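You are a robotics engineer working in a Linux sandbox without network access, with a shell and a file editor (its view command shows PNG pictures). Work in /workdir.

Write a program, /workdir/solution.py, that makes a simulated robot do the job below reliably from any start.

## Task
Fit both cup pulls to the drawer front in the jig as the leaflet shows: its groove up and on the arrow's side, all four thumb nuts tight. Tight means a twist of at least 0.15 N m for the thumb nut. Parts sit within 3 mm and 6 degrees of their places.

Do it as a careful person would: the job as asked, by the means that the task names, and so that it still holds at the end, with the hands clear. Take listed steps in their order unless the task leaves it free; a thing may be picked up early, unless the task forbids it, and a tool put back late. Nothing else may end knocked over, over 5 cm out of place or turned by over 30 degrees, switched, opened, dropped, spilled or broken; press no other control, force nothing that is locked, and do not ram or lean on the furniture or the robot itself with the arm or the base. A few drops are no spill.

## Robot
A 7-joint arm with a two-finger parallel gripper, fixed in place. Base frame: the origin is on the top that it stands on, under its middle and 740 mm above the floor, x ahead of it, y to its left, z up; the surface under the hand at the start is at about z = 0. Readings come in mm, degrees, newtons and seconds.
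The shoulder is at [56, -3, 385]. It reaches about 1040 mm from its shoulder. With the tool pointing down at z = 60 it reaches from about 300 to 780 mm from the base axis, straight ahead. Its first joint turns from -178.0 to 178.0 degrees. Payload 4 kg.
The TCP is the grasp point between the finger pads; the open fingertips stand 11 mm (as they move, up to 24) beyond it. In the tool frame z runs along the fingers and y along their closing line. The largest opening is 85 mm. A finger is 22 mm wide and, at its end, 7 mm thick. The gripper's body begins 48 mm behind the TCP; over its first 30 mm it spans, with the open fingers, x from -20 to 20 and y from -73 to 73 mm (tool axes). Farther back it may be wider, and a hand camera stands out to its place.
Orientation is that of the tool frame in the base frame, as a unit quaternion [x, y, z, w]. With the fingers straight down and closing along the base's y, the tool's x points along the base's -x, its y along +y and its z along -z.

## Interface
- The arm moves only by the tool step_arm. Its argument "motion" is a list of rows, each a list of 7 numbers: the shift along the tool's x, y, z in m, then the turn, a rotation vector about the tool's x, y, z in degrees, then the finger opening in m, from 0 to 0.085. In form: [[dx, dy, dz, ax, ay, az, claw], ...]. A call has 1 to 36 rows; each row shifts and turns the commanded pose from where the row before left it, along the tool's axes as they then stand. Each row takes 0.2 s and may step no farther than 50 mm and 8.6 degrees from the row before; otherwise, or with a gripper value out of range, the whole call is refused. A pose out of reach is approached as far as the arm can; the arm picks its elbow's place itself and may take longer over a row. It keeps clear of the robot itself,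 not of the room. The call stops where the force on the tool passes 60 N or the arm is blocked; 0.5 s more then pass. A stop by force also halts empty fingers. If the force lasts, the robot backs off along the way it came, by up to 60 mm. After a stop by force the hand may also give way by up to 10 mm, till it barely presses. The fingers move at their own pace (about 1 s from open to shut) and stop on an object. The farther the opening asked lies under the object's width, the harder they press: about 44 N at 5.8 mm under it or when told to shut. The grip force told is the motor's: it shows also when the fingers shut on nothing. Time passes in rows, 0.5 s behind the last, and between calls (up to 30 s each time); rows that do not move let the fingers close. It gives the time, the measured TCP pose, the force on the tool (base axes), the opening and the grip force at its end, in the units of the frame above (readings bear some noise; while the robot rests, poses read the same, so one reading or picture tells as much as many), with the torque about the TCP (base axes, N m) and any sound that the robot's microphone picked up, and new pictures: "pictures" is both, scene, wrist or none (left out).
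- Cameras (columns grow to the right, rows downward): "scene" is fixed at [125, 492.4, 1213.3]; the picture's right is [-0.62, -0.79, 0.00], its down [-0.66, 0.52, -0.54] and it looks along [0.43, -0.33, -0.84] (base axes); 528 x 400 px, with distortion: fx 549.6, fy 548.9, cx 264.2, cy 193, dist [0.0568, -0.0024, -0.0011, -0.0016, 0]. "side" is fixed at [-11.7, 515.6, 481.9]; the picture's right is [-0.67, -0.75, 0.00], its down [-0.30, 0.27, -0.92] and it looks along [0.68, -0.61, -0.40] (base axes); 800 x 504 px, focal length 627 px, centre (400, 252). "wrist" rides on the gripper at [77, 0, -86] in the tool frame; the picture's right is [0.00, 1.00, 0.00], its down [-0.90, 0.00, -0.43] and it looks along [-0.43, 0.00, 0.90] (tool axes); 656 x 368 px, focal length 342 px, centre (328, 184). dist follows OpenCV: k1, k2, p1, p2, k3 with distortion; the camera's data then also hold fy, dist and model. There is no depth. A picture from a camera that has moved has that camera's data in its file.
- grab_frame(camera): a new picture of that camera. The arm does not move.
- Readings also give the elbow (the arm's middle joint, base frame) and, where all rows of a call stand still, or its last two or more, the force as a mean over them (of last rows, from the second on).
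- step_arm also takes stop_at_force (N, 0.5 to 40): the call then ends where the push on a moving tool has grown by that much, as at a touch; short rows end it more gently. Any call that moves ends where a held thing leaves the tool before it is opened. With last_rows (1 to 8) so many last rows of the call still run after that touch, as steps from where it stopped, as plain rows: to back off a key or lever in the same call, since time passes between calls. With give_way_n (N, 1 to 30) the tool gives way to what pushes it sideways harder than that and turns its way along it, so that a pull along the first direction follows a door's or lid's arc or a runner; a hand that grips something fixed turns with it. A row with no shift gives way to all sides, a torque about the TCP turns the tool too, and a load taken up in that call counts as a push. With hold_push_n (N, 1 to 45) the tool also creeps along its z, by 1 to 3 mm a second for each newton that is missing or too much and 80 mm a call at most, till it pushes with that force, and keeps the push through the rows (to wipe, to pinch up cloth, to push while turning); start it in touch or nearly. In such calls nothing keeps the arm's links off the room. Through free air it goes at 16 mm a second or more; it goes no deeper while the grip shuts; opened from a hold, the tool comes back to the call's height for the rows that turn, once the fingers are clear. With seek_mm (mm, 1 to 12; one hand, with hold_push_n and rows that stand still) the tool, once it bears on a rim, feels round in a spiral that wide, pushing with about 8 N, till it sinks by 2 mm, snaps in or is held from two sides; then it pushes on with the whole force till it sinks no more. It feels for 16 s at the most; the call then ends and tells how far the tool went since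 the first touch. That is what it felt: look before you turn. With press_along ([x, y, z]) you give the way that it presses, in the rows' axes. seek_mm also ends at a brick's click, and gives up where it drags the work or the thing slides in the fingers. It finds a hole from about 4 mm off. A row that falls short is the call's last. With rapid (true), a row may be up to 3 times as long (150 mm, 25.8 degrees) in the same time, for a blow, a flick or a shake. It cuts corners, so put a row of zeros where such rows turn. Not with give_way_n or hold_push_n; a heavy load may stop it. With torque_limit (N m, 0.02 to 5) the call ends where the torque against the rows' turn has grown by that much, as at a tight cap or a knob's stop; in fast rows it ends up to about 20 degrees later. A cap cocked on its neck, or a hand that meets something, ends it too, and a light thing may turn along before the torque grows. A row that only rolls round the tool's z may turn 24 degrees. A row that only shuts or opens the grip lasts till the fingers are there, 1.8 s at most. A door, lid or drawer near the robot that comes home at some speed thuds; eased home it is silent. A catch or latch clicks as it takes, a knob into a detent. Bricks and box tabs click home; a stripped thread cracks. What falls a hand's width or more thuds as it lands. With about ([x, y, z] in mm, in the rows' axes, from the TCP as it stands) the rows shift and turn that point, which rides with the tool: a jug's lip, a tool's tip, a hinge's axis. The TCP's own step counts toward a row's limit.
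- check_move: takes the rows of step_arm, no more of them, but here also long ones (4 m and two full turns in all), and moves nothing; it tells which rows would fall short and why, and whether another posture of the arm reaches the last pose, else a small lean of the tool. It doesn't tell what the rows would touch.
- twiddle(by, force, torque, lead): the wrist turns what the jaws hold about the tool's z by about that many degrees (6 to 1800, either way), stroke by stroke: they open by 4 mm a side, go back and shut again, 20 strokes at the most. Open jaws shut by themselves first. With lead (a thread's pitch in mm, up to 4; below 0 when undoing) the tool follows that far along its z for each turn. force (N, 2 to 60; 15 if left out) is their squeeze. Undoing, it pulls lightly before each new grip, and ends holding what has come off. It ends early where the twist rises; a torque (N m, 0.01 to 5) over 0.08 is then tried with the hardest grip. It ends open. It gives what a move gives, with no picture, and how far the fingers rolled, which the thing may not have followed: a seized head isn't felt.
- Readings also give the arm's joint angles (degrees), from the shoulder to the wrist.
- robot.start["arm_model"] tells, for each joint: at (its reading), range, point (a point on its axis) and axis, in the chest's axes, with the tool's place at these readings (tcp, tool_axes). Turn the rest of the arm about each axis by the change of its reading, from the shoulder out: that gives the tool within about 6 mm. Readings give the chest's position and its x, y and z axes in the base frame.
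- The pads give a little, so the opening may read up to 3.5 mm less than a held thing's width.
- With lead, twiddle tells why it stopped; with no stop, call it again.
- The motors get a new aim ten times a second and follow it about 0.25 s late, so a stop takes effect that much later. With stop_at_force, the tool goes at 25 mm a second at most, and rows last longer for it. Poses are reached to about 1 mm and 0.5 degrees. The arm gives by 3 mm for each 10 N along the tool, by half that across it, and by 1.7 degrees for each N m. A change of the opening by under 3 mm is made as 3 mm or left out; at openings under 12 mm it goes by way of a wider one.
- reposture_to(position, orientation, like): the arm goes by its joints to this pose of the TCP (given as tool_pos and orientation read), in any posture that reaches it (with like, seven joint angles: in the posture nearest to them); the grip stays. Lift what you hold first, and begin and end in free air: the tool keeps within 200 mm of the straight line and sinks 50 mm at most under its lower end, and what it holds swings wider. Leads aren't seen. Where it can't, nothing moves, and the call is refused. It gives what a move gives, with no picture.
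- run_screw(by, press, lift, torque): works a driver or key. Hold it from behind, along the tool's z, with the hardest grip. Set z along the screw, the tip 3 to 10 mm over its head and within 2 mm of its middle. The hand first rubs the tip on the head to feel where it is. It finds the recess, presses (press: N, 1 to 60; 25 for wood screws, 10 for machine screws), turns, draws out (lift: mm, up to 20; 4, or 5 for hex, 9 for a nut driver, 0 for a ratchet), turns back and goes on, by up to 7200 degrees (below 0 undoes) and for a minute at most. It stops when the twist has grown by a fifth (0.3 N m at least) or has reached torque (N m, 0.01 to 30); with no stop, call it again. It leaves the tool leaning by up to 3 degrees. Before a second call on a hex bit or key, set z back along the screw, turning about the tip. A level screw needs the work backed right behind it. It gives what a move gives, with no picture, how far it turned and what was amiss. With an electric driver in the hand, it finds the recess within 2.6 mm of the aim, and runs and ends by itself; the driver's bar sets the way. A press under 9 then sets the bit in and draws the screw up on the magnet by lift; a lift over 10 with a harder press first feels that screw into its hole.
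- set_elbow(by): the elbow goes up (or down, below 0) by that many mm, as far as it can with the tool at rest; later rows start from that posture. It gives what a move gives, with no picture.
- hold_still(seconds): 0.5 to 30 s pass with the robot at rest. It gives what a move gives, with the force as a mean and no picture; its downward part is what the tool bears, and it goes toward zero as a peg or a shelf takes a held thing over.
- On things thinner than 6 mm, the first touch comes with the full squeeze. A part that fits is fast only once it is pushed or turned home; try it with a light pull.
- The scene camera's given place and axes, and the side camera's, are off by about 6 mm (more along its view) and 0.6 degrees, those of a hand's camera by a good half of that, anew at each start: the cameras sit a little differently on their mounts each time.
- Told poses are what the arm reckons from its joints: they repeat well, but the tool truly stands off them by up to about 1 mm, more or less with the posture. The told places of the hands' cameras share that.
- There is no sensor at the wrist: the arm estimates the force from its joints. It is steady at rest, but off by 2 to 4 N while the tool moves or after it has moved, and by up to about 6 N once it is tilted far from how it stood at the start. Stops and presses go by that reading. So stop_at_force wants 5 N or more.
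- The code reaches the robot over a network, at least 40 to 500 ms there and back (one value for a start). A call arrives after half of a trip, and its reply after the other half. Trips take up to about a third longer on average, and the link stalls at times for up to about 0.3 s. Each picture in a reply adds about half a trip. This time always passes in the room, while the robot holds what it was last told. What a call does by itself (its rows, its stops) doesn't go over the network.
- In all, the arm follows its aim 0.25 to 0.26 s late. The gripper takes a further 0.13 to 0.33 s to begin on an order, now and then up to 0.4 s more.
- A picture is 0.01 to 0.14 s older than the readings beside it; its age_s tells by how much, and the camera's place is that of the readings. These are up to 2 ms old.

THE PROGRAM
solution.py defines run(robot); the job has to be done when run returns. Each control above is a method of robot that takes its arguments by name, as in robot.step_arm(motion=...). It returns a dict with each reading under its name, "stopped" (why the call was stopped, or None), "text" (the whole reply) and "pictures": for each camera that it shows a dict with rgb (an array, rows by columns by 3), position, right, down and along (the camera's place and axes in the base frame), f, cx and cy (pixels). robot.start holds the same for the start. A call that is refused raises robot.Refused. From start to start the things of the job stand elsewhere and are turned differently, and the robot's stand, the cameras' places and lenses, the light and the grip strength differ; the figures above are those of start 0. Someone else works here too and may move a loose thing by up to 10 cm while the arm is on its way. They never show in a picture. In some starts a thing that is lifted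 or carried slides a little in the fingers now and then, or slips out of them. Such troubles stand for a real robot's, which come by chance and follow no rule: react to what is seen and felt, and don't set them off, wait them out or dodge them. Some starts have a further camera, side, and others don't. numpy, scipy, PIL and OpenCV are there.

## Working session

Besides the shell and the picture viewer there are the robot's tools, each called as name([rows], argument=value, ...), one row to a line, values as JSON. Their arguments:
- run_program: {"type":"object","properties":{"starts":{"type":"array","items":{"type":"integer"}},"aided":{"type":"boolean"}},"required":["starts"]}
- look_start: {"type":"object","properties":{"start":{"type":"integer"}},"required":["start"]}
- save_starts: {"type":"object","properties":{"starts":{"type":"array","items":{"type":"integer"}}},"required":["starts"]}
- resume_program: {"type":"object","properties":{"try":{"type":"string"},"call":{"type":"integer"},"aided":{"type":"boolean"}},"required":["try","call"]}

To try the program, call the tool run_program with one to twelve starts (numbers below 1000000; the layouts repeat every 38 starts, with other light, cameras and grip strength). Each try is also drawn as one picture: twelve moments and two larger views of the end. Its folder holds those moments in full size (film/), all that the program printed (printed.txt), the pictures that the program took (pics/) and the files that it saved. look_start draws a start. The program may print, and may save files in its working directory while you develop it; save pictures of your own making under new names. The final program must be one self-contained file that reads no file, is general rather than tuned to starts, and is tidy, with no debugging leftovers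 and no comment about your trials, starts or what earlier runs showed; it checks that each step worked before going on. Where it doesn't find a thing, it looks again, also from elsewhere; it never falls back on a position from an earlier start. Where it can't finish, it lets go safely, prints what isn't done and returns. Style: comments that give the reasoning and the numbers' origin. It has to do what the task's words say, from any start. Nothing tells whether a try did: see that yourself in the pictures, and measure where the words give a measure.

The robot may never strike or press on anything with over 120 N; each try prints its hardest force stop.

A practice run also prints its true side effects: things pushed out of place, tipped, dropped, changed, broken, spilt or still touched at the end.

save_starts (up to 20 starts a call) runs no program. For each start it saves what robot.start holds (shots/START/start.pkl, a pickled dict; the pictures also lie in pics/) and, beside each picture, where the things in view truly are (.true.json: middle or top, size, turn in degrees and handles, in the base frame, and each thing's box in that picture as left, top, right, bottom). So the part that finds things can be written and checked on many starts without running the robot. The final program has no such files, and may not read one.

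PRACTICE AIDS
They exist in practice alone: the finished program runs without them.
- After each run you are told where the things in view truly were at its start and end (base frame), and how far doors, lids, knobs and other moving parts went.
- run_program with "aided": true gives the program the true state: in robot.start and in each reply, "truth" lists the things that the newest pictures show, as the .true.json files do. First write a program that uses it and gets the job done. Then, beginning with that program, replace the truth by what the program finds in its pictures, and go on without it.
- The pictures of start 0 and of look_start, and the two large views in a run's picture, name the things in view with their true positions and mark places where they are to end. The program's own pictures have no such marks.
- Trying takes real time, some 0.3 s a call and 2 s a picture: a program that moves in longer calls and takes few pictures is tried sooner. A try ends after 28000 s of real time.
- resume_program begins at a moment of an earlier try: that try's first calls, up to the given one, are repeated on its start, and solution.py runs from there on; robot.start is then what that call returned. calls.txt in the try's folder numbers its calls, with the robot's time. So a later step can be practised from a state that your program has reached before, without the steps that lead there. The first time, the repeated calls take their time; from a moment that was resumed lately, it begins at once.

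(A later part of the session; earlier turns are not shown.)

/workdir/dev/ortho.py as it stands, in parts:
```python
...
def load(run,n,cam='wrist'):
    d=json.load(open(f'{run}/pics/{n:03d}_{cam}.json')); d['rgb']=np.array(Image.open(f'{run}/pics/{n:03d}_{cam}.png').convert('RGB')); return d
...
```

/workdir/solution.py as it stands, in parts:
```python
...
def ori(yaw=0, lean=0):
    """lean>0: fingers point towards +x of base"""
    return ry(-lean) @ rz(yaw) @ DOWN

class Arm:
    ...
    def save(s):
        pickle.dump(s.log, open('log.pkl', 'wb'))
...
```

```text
truly, at the start (base frame, mm): drawer front middle [650.0, -43.0, 27.0], turned -180.0 degrees; copper cup pull middle [915.0, 10.0, 41.0], turned -180.0 degrees; copper cup pull middle [915.0, 125.0, 41.0], turned -180.0 degrees; thick washer middle [415.0, -10.0, 19.0], turned -180.0 degrees; thick washer middle [355.0, -10.0, 19.0], turned -180.0 degrees; thick washer middle [415.0, 45.0, 19.0], turned -180.0 degrees; thick washer middle [355.0, 45.0, 19.0], turned -180.0 degrees; thumb nut middle [415.0, 115.0, 16.0], turned 180.0 degrees; thumb nut middle [355.0, 115.0, 16.0], turned 180.0 degrees; thumb nut middle [415.0, 175.0, 16.0], turned 180.0 degrees; thumb nut middle [355.0, 175.0, 16.0], turned 180.0 degrees; drawer leaflet middle [587.0, -238.0, 133.0], turned -170.0 degrees; pull jig middle [650.0, 60.0, 32.0], turned -180.0 degrees; drawer project board middle [650.0, 80.0, 19.0], turned -180.0 degrees
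truly, at the end (base frame, mm): drawer front middle [650.0, -43.0, 27.0], turned -180.0 degrees; copper cup pull middle [915.0, 10.0, 41.0], turned -180.0 degrees; copper cup pull middle [915.0, 125.0, 41.0], turned -180.0 degrees; thick washer middle [415.0, -10.0, 19.0], turned -180.0 degrees; thick washer middle [355.0, -10.0, 19.0], turned -180.0 degrees; thick washer middle [415.0, 45.0, 19.0], turned -180.0 degrees; thick washer middle [355.0, 45.0, 19.0], turned -180.0 degrees; thumb nut middle [415.0, 115.0, 16.0], turned 180.0 degrees; thumb nut middle [355.0, 115.0, 16.0], turned 180.0 degrees; thumb nut middle [415.0, 175.0, 16.0], turned 180.0 degrees; thumb nut middle [355.0, 175.0, 16.0], turned 180.0 degrees; pull jig middle [650.0, 60.0, 32.0], turned -180.0 degrees; drawer project board middle [650.0, 80.0, 19.0], turned -180.0 degrees; drawer leaflet middle [587.0, -238.0, 133.0], turned -170.0 degrees
0.23 -0.11  0.11] F [1.7, 1.6, 0.2] T [-0.25, 0.15, -0.15] w 85.3 0.1 q [6.0, 47.8, 0.2, 72.6, 0.1, 59.6, -5.8] 
c1 t 16.4 p [649.5  60.  149.6] err [-0.5  0.  -0.4] [ 0.08  0.08 -0.32] F [-1.0, -0.5, 3.8] T [0.18, -0.15, -0.08] w 85.3 0.0 q [16.6, 53.8, 21.9, 72.8, -21.0, 57.3, -81.8] 
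c2 t 20.0 p [650.1  59.5 150.4] err [ 0.1 -0.5  0.4] [0.   0.   0.11] F [0.9, 0.2, 1.3] T [-0.11, 0.13, -0.21] w 85.3 0.1 q [5.5, 52.8, -0.3, 72.1, 0.4, 55.2, -5.7] 
c3 t 23.6 p [650.   59.7 150.4] err [ 0.  -0.3  0.4] [-0.08 -0.24  0.16] F [0.0, -0.8, 0.5] T [0.11, 0.01, -0.23] w 85.3 0.0 q [-5.2, 55.0, -22.2, 71.8, 21.8, 57.1, 70.0] 
 t 26.8 p [650.3  60.  150.4] err [0.3 0.  0.4] [0.34 0.11 0.  ] F [1.0, -1.3, 0.3] T [0.22, 0.21, -0.07] w 85.3 0.1 q [5.4, 52.8, -0.3, 72.0, -0.1, 55.3, -5.5] 
near t 29.4 p [574.6  59.9 124.9] err [-0.4 -0.1 -0.1] [-0.14  0.2   0.07] F [0.0, -1.7, 0.9] T [0.28, -0.02, -0.03] w 85.3 0.2 q [17.1, 43.8, 9.7, 126.9, -0.5, -24.5, -11.4] 
far t 31.4 p [724.9  59.8 125.8] err [-0.1 -0.2  0.8] [-0.18  0.09  0.18] F [-0.3, -0.3, 0.8] T [0.0, -0.11, -0.18] w 85.3 0.0 q [11.0, 51.2, 6.5, 97.7, 2.5, -3.4, -10.8] 
pulls t 33.4 p [889.7  69.8 190.8] err [-0.3 -0.2  0.8] [-0.14 -0.53  0.07] F [1.2, -0.7, 2.1] T [-0.02, 0.11, -0.07] w 85.3 0.0 q [7.2, 62.0, 3.0, 54.2, 2.5, 28.5, -8.3] 
pullL t 35.2 p [900.  125.1 114.8] err [ 0.   0.1 -0.2] [ 0.21  0.45 -0.29] F [0.0, -1.5, 1.2] T [0.17, -0.04, -0.08] w 85.3 0.0 q [12.8, 71.4, 6.6, 46.9, 2.0, 27.8, -14.5] 
pullR t 37.0 p [900.    9.6 115.6] err [ 0.  -0.4  0.6] [ 0.18 -0.17  0.18] F [-0.3, -1.4, 0.1] T [0.06, -0.2, -0.01] w 85.3 0.0 q [0.2, 69.4, -1.2, 52.1, 2.5, 23.2, -2.0] 
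front t 39.7 p [639.9 -19.1 219.4] err [-0.1  0.9 -0.6] [-0.01 -0.17  0.11] F [0.2, -0.6, 2.3] T [0.12, 0.1, -0.2] w 85.3 0.2 q [-4.3, 37.8, -3.1, 91.8, 2.4, 35.4, 0.5] 
small t 42.3 p [380.4  81.8 191.1] err [0.4 1.8 1.1] [-0.05  0.18 -0.47] F [0.8, -1.2, 1.9] T [0.19, 0.19, -0.06] w 85.3 0.1 q [28.3, 19.2, 11.9, 139.3, 5.4, 7.9, -23.2] 
washer t 44.1 p [415.4  44.3  69.9] err [ 0.4 -0.7 -0.1] [0. 0. 0.] F [0.1, -0.2, 0.2] T [0.19, -0.02, -0.12] w 85.3 0.1 q [5.6, 44.2, -1.7, 123.9, 5.8, 12.0, -12.5] 
nut t 45.7 p [414.1 115.5  69.5] err [-0.9  0.5 -0.5] [0. 0. 0.] F [1.3, 0.1, -1.0] T [-0.03, 0.21, -0.3] w 85.3 0.1 q [17.5, 44.7, -0.5, 121.2, 1.7, 14.0, -19.5] 
w30 t 47.8 p [450.3 159.7  69.8] err [ 0.3 -0.3 -0.2] [-0.23  0.11  0.  ] F [0.7, -1.0, 0.1] T [0.11, 0.15, -0.15] w 30.5 0.0 q [21.5, 47.0, -1.0, 111.5, 2.4, 21.6, -24.4]

start 31: the program ran to its end; ended at 45 s after 18 calls; force stops 0; side effects: none; picture: runs/007_start31/film.png
truly, at the start (base frame, mm): drawer front middle [650.0, -143.0, 27.0], turned 180.0 degrees; copper cup pull middle [915.0, -90.0, 41.0], turned 180.0 degrees; copper cup pull middle [900.0, 2.0, 32.0], turned 103.0 degrees; thick washer middle [415.0, -110.0, 19.0], turned 180.0 degrees; thick washer middle [355.0, -110.0, 19.0], turned 180.0 degrees; thick washer middle [415.0, -55.0, 19.0], turned 180.0 degrees; thick washer middle [355.0, -55.0, 19.0], turned 180.0 degrees; thumb nut middle [415.0, 15.0, 16.0], turned 180.0 degrees; thumb nut middle [355.0, 15.0, 16.0], turned 180.0 degrees; thumb nut middle [415.0, 75.0, 16.0], turned 180.0 degrees; thumb nut middle [351.0, 63.0, 16.0], turned 103.0 degrees; pull jig middle [650.0, -40.0, 32.0], turned -180.0 degrees; drawer project board middle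 [650.0, -20.0, 19.0], turned -180.0 degrees; drawer leaflet middle [660.0, -336.0, 133.0], turned -178.0 degrees
truly, at the end (base frame, mm): drawer front middle [650.0, -143.0, 27.0], turned 180.0 degrees; copper cup pull middle [915.0, -90.0, 41.0], turned 180.0 degrees; copper cup pull middle [900.0, 2.0, 32.0], turned 103.0 degrees; thick washer middle [415.0, -110.0, 19.0], turned 180.0 degrees; thick washer middle [355.0, -110.0, 19.0], turned 180.0 degrees; thick washer middle [415.0, -55.0, 19.0], turned 180.0 degrees; thick washer middle [355.0, -55.0, 19.0], turned 180.0 degrees; thumb nut middle [415.0, 15.0, 16.0], turned 180.0 degrees; thumb nut middle [355.0, 15.0, 16.0], turned 180.0 degrees; thumb nut middle [415.0, 75.0, 16.0], turned 180.0 degrees; thumb nut middle [351.0, 63.0, 16.0], turned 103.0 degrees; pull jig middle [650.0, -40.0, 32.0], turned -180.0 degrees; drawer project board middle [650.0, -20.0, 19.0], turned -180.0 degrees; drawer leaflet middle [660.0, -336.0, 133.0], turned -178.0 degrees
23] F [-1.0, -1.3, 2.5] T [0.2, -0.26, 0.13] w 85.1 0.1 q [-4.3, 47.6, -0.5, 72.9, 0.3, 59.4, 4.0] 
c1 t 15.7 p [650.9 -40.4 150.9] err [ 0.9 -0.4  0.9] [ 0.16 -0.16  0.  ] F [-2.1, -2.6, 0.0] T [0.35, -0.33, 0.06] w 85.1 0.0 q [6.7, 53.5, 21.4, 73.1, -20.7, 56.9, -71.9] 
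c2 t 19.1 p [649.7 -40.  149.4] err [-0.3  0.  -0.6] [-0.11  0.23 -0.34] F [-0.3, -1.8, 0.3] T [0.4, -0.15, 0.07] w 85.1 0.1 q [-4.2, 52.7, -0.6, 72.4, 0.7, 55.1, 3.2] 
c3 t 22.6 p [649.4 -39.8 150.4] err [-0.6  0.2  0.4] [-0.16 -0.16  0.16] F [-0.9, -1.7, 1.1] T [0.12, -0.3, 0.2] w 85.1 0.1 q [-15.1, 54.8, -22.7, 72.4, 22.4, 56.7, 79.2] 
 t 25.7 p [649.8 -39.3 150.4] err [-0.2  0.7  0.4] [ 0.11 -0.    0.  ] F [-0.6, -3.1, 0.6] T [0.63, -0.14, 0.05] w 85.1 0.0 q [-4.3, 52.5, -0.6, 72.7, 0.4, 54.8, 3.7] 
near t 28.1 p [574.6 -40.2 124.6] err [-0.4 -0.2 -0.4] [0.18 0.09 0.18] F [0.3, 0.0, 0.9] T [0.08, 0.12, 0.02] w 85.1 0.0 q [-11.6, 44.1, -6.1, 127.1, 1.9, -25.6, 6.6] 
far t 30.0 p [724.9 -40.1 125.3] err [-0.1 -0.1  0.3] [-0.14 -0.17  0.07] F [-0.7, -0.5, 0.8] T [0.21, -0.05, 0.11] w 85.1 0.1 q [-7.6, 51.4, -4.3, 98.0, 0.3, -4.3, 5.8] 
pulls t 31.9 p [890.4 -29.9 189.9] err [ 0.4  0.1 -0.1] [-0.18 -0.17  0.18] F [-1.3, 0.3, 0.1] T [-0.06, -0.11, 0.08] w 85.1 0.1 q [-3.3, 62.0, -1.5, 54.4, -0.8, 28.5, 3.8] 
pullL t 33.5 p [899.8  24.9 115. ] err [-0.2 -0.1  0. ] [ 0.21  0.31 -0.29] F [-1.5, 0.0, 1.8] T [0.05, -0.02, 0.06] w 85.1 0.0 q [2.8, 69.6, 2.2, 51.3, -1.2, 24.4, -2.2] 
pullR t 35.2 p [900.2 -90.2 115. ] err [ 0.2 -0.2  0. ] [-0.14 -0.17  0.07] F [-0.2, 0.0, 1.7] T [-0.06, 0.01, 0.04] w 85.1 0.1 q [-9.8, 70.6, -5.6, 49.7, -0.5, 25.0, 10.2] 
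front t 37.7 p [ 640.6 -120.5  220.7] err [ 0.6 -0.5  0.7] [-0.14 -0.06  0.21] F [-0.7, 1.0, 0.4] T [-0.15, -0.2, -0.06] w 85.1 0.1 q [-17.3, 39.4, -5.9, 88.3, 0.6, 37.8, 12.9] 
small t 40.1 p [380.1 -18.1 191.2] err [0.1 1.9 1.2] [ 0.16  0.18 -0.33] F [-0.3, -1.8, 2.6] T [0.33, -0.07, 0.16] w 85.1 0.0 q [-7.7, 18.3, -3.7, 141.1, -0.2, 6.0, 4.2] 
washer t 41.8 p [415.1 -54.7  69.9] err [ 0.1  0.3 -0.1] [0.11 0.11 0.11] F [-0.5, 0.1, 0.2] T [0.01, -0.16, 0.07] w 85.1 0.1 q [-9.7, 44.2, -0.9, 123.5, 2.4, 12.5, 6.8] 
nut t 43.4 p [415.3  15.5  70. ] err [0.3 0.5 0. ] [0.11 0.11 0.11] F [0.8, -0.5, 1.8] T [0.06, -0.12, 0.09] w 85.1 0.1 q [2.5, 44.0, 0.4, 124.3, -1.6, 11.8, -0.5] 
w30 t 44.8 p [450.2  59.5  70.4] err [ 0.2 -0.5  0.4] [-0.23  0.    0.  ] F [-0.1, -0.7, 0.2] T [0.09, -0.15, 0.12] w 30.4 0.2 q [10.1, 45.5, 1.9, 117.0, -3.8, 17.6, -5.1]

start 38: the program ran to its end; ended at 53 s after 18 calls; force stops 0; side effects: none; picture: runs/007_start38/film.png
truly, at the start (base frame, mm): drawer front middle [650.0, -143.0, 27.0], turned 180.0 degrees; copper cup pull middle [944.0, -77.0, 30.0], turned -102.0 degrees; copper cup pull middle [915.0, 25.0, 41.0], turned 180.0 degrees; thick washer middle [415.0, -110.0, 19.0], turned 180.0 degrees; thick washer middle [355.0, -110.0, 19.0], turned 180.0 degrees; thick washer middle [415.0, -55.0, 19.0], turned 180.0 degrees; thick washer middle [355.0, -55.0, 19.0], turned 180.0 degrees; thumb nut middle [415.0, 15.0, 16.0], turned 180.0 degrees; thumb nut middle [355.0, 15.0, 16.0], turned 180.0 degrees; thumb nut middle [415.0, 75.0, 16.0], turned 180.0 degrees; thumb nut middle [355.0, 75.0, 16.0], turned 180.0 degrees; pull jig middle [650.0, -40.0, 32.0], turned -180.0 degrees; drawer project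 board middle [650.0, -20.0, 19.0], turned -180.0 degrees; drawer leaflet middle [680.0, -331.0, 133.0], turned 172.0 degrees
truly, at the end (base frame, mm): drawer front middle [650.0, -143.0, 27.0], turned 180.0 degrees; copper cup pull middle [944.0, -77.0, 30.0], turned -102.0 degrees; copper cup pull middle [915.0, 25.0, 41.0], turned 180.0 degrees; thick washer middle [415.0, -110.0, 19.0], turned 180.0 degrees; thick washer middle [355.0, -110.0, 19.0], turned 180.0 degrees; thick washer middle [415.0, -55.0, 19.0], turned 180.0 degrees; thick washer middle [355.0, -55.0, 19.0], turned 180.0 degrees; thumb nut middle [415.0, 15.0, 16.0], turned 180.0 degrees; thumb nut middle [355.0, 15.0, 16.0], turned 180.0 degrees; thumb nut middle [415.0, 75.0, 16.0], turned 180.0 degrees; thumb nut middle [355.0, 75.0, 16.0], turned 180.0 degrees; pull jig middle [650.0, -40.0, 32.0], turned -180.0 degrees; drawer project board middle [650.0, -20.0, 19.0], turned -180.0 degrees; drawer leaflet middle [680.0, -331.0, 133.0], turned 172.0 degrees
, -0.6, 1.5] T [-0.01, 0.17, -0.18] w 85.1 0.1 q [-3.8, 47.5, 0.8, 73.0, -0.8, 59.6, 4.5] 
c1 t 17.4 p [649.9 -40.4 150.3] err [-0.1 -0.4  0.3] [-0.08  0.08 -0.16] F [0.0, -1.2, 0.4] T [0.2, 0.2, -0.08] w 85.1 0.0 q [7.4, 53.7, 22.6, 73.2, -21.5, 57.2, -71.7] 
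c2 t 21.3 p [650.7 -40.3 150.7] err [ 0.7 -0.3  0.7] [-0.23 -0.11  0.23] F [-0.2, -1.5, 0.7] T [0.24, 0.18, -0.07] w 85.1 0.2 q [-3.8, 52.5, 0.3, 72.5, 0.0, 54.8, 4.2] 
c3 t 25.2 p [649.  -39.9 149.5] err [-1.   0.1 -0.5] [ 0.    0.   -0.32] F [0.0, -0.3, -0.1] T [-0.02, 0.05, -0.06] w 85.1 0.1 q [-14.8, 54.8, -21.8, 72.2, 21.3, 56.8, 79.5] 
 t 28.8 p [650.2 -39.8 149.4] err [ 0.2  0.2 -0.6] [ 0.46 -0.11  0.11] F [-0.2, -1.1, 0.1] T [0.28, 0.29, -0.14] w 85.1 0.0 q [-4.2, 52.6, 0.0, 72.5, -0.5, 54.8, 4.5] 
near t 31.5 p [575.4 -40.5 125.2] err [ 0.4 -0.5  0.2] [-0.07 -0.02  0.22] F [1.3, -0.7, 0.4] T [0.09, 0.2, 0.16] w 85.1 0.1 q [-11.9, 44.1, -6.6, 127.0, 1.0, -25.5, 7.8] 
far t 33.8 p [724.9 -39.5 124.8] err [-0.1  0.5 -0.2] [-0.07 -0.02  0.22] F [0.6, -1.6, 0.5] T [0.16, 0.1, -0.05] w 85.1 0.0 q [-7.7, 51.4, -4.5, 97.8, -0.9, -4.0, 7.1] 
pulls t 36.1 p [890.2 -31.  189.4] err [ 0.2 -1.  -0.6] [-0.01  0.2  -0.36] F [1.3, -0.5, 0.8] T [-0.03, 0.24, -0.13] w 85.1 0.0 q [-2.9, 62.1, -0.4, 54.0, -2.1, 29.1, 4.0] 
pullL t 38.3 p [899.9  25.1 114.6] err [-0.1  0.1 -0.4] [-0.03  0.2   0.11] F [0.9, -1.5, 0.5] T [-0.05, 0.26, 0.02] w 85.1 0.1 q [3.0, 69.6, 2.6, 51.5, -2.1, 24.1, -1.0] 
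pullR t 40.5 p [899.5 -90.3 114.8] err [-0.5 -0.3 -0.2] [ 0.11 -0.06  0.03] F [-0.1, -0.7, 0.6] T [0.18, 0.09, 0.16] w 85.1 0.0 q [-9.9, 70.6, -5.3, 49.8, -1.6, 25.0, 11.0] 
front t 43.4 p [ 640.1 -119.3  219.8] err [ 0.1  0.7 -0.2] [-0.24 -0.06  0.08] F [0.6, -0.8, 0.0] T [0.06, 0.07, 0.01] w 85.1 0.1 q [-16.6, 39.3, -5.0, 88.6, 0.0, 37.4, 13.2] 
small t 46.4 p [380.3 -19.1 189.9] err [ 0.3  0.9 -0.1] [-0.24 -0.06  0.08] F [2.1, -0.3, 0.2] T [0.15, 0.3, -0.14] w 85.1 0.0 q [-7.0, 18.5, -2.9, 141.5, -0.7, 5.0, 5.2] 
washer t 48.4 p [414.7 -54.7  69.5] err [-0.3  0.3 -0.5] [ 0.46 -0.   -0.34] F [-1.1, -1.4, 0.9] T [0.09, 0.06, 0.25] w 85.1 0.1 q [-10.0, 44.2, -0.9, 123.6, 1.4, 12.2, 7.7] 
nut t 50.4 p [414.6  15.3  69.7] err [-0.4  0.3 -0.3] [-0.23  0.    0.23] F [1.2, -0.6, -0.1] T [0.15, 0.2, -0.04] w 85.1 0.1 q [3.2, 44.0, 1.1, 124.6, -2.5, 11.4, 0.1] 
w30 t 52.3 p [450.4  59.8  70.7] err [ 0.4 -0.2  0.7] [-0.23  0.    0.  ] F [1.8, -0.3, -1.2] T [0.07, 0.19, 0.05] w 30.0 0.1 q [10.2, 45.5, 2.2, 117.0, -4.6, 17.6, -4.3]

start 69: the program ran to its end; ended at 44 s after 18 calls; force stops 0; side effects: none; picture: runs/007_start69/film.png
truly, at the start (base frame, mm): drawer front middle [650.0, -143.0, 27.0], turned 180.0 degrees; copper cup pull middle [915.0, -90.0, 41.0], turned 180.0 degrees; copper cup pull middle [900.0, 2.0, 32.0], turned 103.0 degrees; thick washer middle [415.0, -110.0, 19.0], turned 180.0 degrees; thick washer middle [355.0, -110.0, 19.0], turned 180.0 degrees; thick washer middle [415.0, -55.0, 19.0], turned 180.0 degrees; thick washer middle [355.0, -55.0, 19.0], turned 180.0 degrees; thumb nut middle [415.0, 15.0, 16.0], turned 180.0 degrees; thumb nut middle [355.0, 15.0, 16.0], turned 180.0 degrees; thumb nut middle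 [415.0, 75.0, 16.0], turned 180.0 degrees; thumb nut middle [351.0, 63.0, 16.0], turned 103.0 degrees; drawer leaflet middle [660.0, -336.0, 133.0], turned -178.0 degrees; pull jig middle [650.0, -40.0, 32.0], turned -180.0 degrees; drawer project board middle [650.0, -20.0, 19.0], turned -180.0 degrees
truly, at the end (base frame, mm): drawer front middle [650.0, -143.0, 27.0], turned 180.0 degrees; copper cup pull middle [915.0, -90.0, 41.0], turned 180.0 degrees; copper cup pull middle [900.0, 2.0, 32.0], turned 103.0 degrees; thick washer middle [415.0, -110.0, 19.0], turned 180.0 degrees; thick washer middle [355.0, -110.0, 19.0], turned 180.0 degrees; thick washer middle [415.0, -55.0, 19.0], turned 180.0 degrees; thick washer middle [355.0, -55.0, 19.0], turned 180.0 degrees; thumb nut middle [415.0, 15.0, 16.0], turned 180.0 degrees; thumb nut middle [355.0, 15.0, 16.0], turned 180.0 degrees; thumb nut middle [415.0, 75.0, 16.0], turned 180.0 degrees; thumb nut middle [351.0, 63.0, 16.0], turned 103.0 degrees; pull jig middle [650.0, -40.0, 32.0], turned -180.0 degrees; drawer project board middle [650.0, -20.0, 19.0], turned -180.0 degrees; drawer leaflet middle [660.0, -336.0, 133.0], turned -178.0 degrees
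-0.11] F [0.3, -0.3, -1.6] T [0.05, -0.13, 0.06] w 85.1 0.0 q [-3.9, 47.7, 0.3, 72.6, -0.1, 60.0, 4.1] 
c1 t 15.2 p [650.5 -39.2 150.4] err [0.5 0.8 0.4] [ 0.24 -0.41  0.  ] F [0.4, 0.4, 1.2] T [0.05, 0.03, -0.03] w 85.1 0.0 q [7.1, 53.5, 21.9, 73.5, -21.3, 56.6, -71.5] 
c2 t 18.7 p [649.9 -40.7 150.7] err [-0.1 -0.7  0.7] [-0.11  0.11  0.  ] F [0.5, 0.6, 1.1] T [0.0, 0.01, 0.02] w 85.1 0.3 q [-4.1, 52.6, -0.2, 72.4, 0.3, 55.1, 3.9] 
c3 t 22.1 p [650.2 -40.1 148.9] err [ 0.2 -0.1 -1.1] [-0.16  0.    0.  ] F [1.0, 0.9, 3.3] T [-0.15, 0.13, 0.16] w 85.1 0.2 q [-14.8, 55.1, -22.1, 71.9, 21.8, 57.1, 79.4] 
 t 25.1 p [650.2 -40.  150.5] err [0.2 0.  0.5] [ 0.34 -0.   -0.11] F [-1.6, 0.1, -0.3] T [0.04, -0.35, -0.06] w 85.1 0.2 q [-4.2, 52.6, -0.2, 72.5, -0.1, 55.0, 4.1] 
near t 27.6 p [574.6 -40.1 124.5] err [-0.4 -0.1 -0.5] [-0.14 -0.17  0.07] F [1.6, -1.4, 0.8] T [0.07, 0.14, 0.02] w 85.1 0.0 q [-11.2, 44.2, -5.9, 127.3, 1.4, -26.2, 7.0] 
far t 29.4 p [725.9 -39.8 125.1] err [0.9 0.2 0.1] [-0.   0.2  0. ] F [-0.4, -0.2, 0.9] T [-0.08, -0.07, 0.03] w 85.1 0.0 q [-7.7, 51.5, -4.4, 97.4, -0.2, -3.4, 6.2] 
pulls t 31.2 p [889.  -29.2 190. ] err [-1.   0.8  0. ] [-0.11  0.09 -0.03] F [0.4, -1.7, -0.3] T [0.19, -0.13, 0.1] w 85.1 0.1 q [-3.1, 61.8, -1.2, 54.6, -1.2, 28.7, 3.8] 
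pullL t 32.8 p [900.5  24.5 115. ] err [ 0.5 -0.5  0. ] [ 0.22 -0.28  0.07] F [-0.5, -0.2, 0.2] T [0.1, -0.13, -0.09] w 85.1 0.1 q [2.6, 69.5, 1.9, 52.0, -1.4, 23.2, -1.4] 
pullR t 34.5 p [899.4 -90.1 114.9] err [-0.6 -0.1 -0.1] [ 0.03  0.09 -0.11] F [-1.0, -1.6, 1.0] T [0.03, -0.25, 0.07] w 85.1 0.1 q [-9.8, 70.7, -5.5, 49.5, -0.8, 25.5, 10.1] 
front t 36.9 p [ 640.3 -120.2  220.1] err [ 0.3 -0.2  0.1] [-0.11 -0.06 -0.01] F [0.6, 0.2, -0.2] T [-0.1, 0.09, -0.06] w 85.1 0.1 q [-17.1, 39.4, -5.6, 88.3, 0.4, 37.8, 12.8] 
small t 39.3 p [380.2 -21.1 191.2] err [ 0.2 -1.1  1.2] [-0.11 -0.06 -0.01] F [0.8, 0.1, 0.6] T [-0.08, -0.06, -0.3] w 85.1 0.0 q [-8.3, 18.3, -3.7, 141.2, -0.2, 5.5, 5.1] 
washer t 41.0 p [414.7 -54.1  68.9] err [-0.3  0.9 -1.1] [0.11 0.34 0.11] F [-0.4, 1.5, -0.5] T [-0.12, -0.04, 0.0] w 85.1 0.1 q [-9.4, 44.4, -0.6, 123.4, 2.0, 12.5, 7.0] 
nut t 42.4 p [414.9  15.1  70.7] err [-0.1  0.1  0.7] [-0.   -0.23  0.  ] F [1.2, 1.4, 0.8] T [-0.11, 0.03, -0.16] w 85.1 0.1 q [2.8, 43.8, 0.7, 124.7, -2.1, 11.3, -0.3] 
w30 t 43.8 p [450.4  60.3  70.1] err [0.4 0.3 0.1] [-0.11 -0.23  0.  ] F [0.6, 1.9, -0.1] T [-0.2, -0.07, 0.05] w 30.4 0.0 q [10.0, 45.5, 1.9, 117.1, -4.2, 17.3, -4.7]
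```

```bash
cd /workdir
cat > dev/data.py <<'EOF'
import pickle, numpy as np
from scipy.spatial.transform import Rotation as Rot
S=[0,1,3,4,6,8,11,14,19,31,38,69]
def survey(s):
    L=pickle.load(open(f'/workdir/runs/007_start{s}/log.pkl','rb'))
    D={t:r for t,r in L if t and r.get('pictures')}
    fr=[t for t in L[0][1]['truth'] if t['name']=='drawer front'][0]['centre']
    return D,np.array([fr[0],fr[1]+103,0.])
EOF
cd dev; python3 -c "
from data import *
from PIL import Image
for s in [0,1,4]:
    D,J=survey(s)
    for t in ['over','c1','c3','near','pullL','nut']:
        r=D[t];R=Rot.from_quat(r['orientation']).as_matrix(); w=r['pictures']['wrist']
        print(s,t,np.round(R.T@(w['position']-r['tool_pos']),1),np.round(R.T@w['right'],3),np.round(R.T@w['along'],3),w['age_s'])
M=Image.new('RGB',(656*3,368*4))
for k,s in enumerate(S):
    D,J=survey(s); M.paste(Image.fromarray(D['pulls']['pictures']['wrist']['rgb']),(656*(k%3),368*(k//3)))
M.save('../v/a.png')
"
```

```text
0 over [ 75.9  -0.1 -86.4] [0.001 1.    0.001] [-0.431 -0.001  0.903] 0.047
0 c1 [ 76.5   1.5 -85.8] [0.001 1.    0.   ] [-0.431  0.     0.902] 0.024
0 c3 [ 77.4  -0.9 -86.1] [0.002 1.    0.   ] [-0.431  0.001  0.902] 0.02
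0 near [ 76.1  -0.7 -87. ] [ 0.  1. -0.] [-0.429  0.     0.903] 0.044
0 pullL [ 76.1  -0.3 -86.7] [0.002 1.    0.   ] [-0.431  0.     0.902] 0.022
0 nut [ 76.   -0.5 -86.1] [ 0.002  1.    -0.001] [-0.429  0.002  0.903] 0.034
1 over [ 76.3  -1.3 -86.3] [ 0.002  1.    -0.001] [-0.432  0.002  0.902] 0.031
1 c1 [ 76.    0.8 -86. ] [-0.002  1.    -0.001] [-0.429 -0.     0.903] 0.022
1 c3 [ 78.   -0.3 -86. ] [0.    1.    0.001] [-0.433 -0.001  0.901] 0.04
1 near [ 76.4  -1.2 -86.2] [ 0.     1.    -0.002] [-0.432  0.002  0.902] 0.044
1 pullL [ 76.5  -1.1 -86.4] [ 0.001  1.    -0.002] [-0.432  0.002  0.902] 0.043
1 nut [ 76.5  -1.1 -86.2] [-0.001  1.    -0.002] [-0.432  0.001  0.902] 0.021
4 over [ 77.5   0.5 -85.9] [-0.001  1.    -0.001] [-0.431  0.     0.903] 0.116
4 c1 [ 77.4  -1.  -86.3] [ 0.001  1.    -0.001] [-0.431  0.001  0.902] 0.115
4 c3 [ 76.1   0.8 -85.8] [0.    1.    0.002] [-0.43  -0.002  0.903] 0.124
4 near [ 77.6   1.  -85.8] [-0.001  1.     0.002] [-0.432 -0.002  0.902] 0.114
4 pullL [ 77.6   0.6 -85.7] [-0.001  1.     0.001] [-0.433 -0.001  0.902] 0.122
4 nut [ 77.8   0.6 -86.1] [-0.     1.     0.002] [-0.431 -0.002  0.902] 0.133
```

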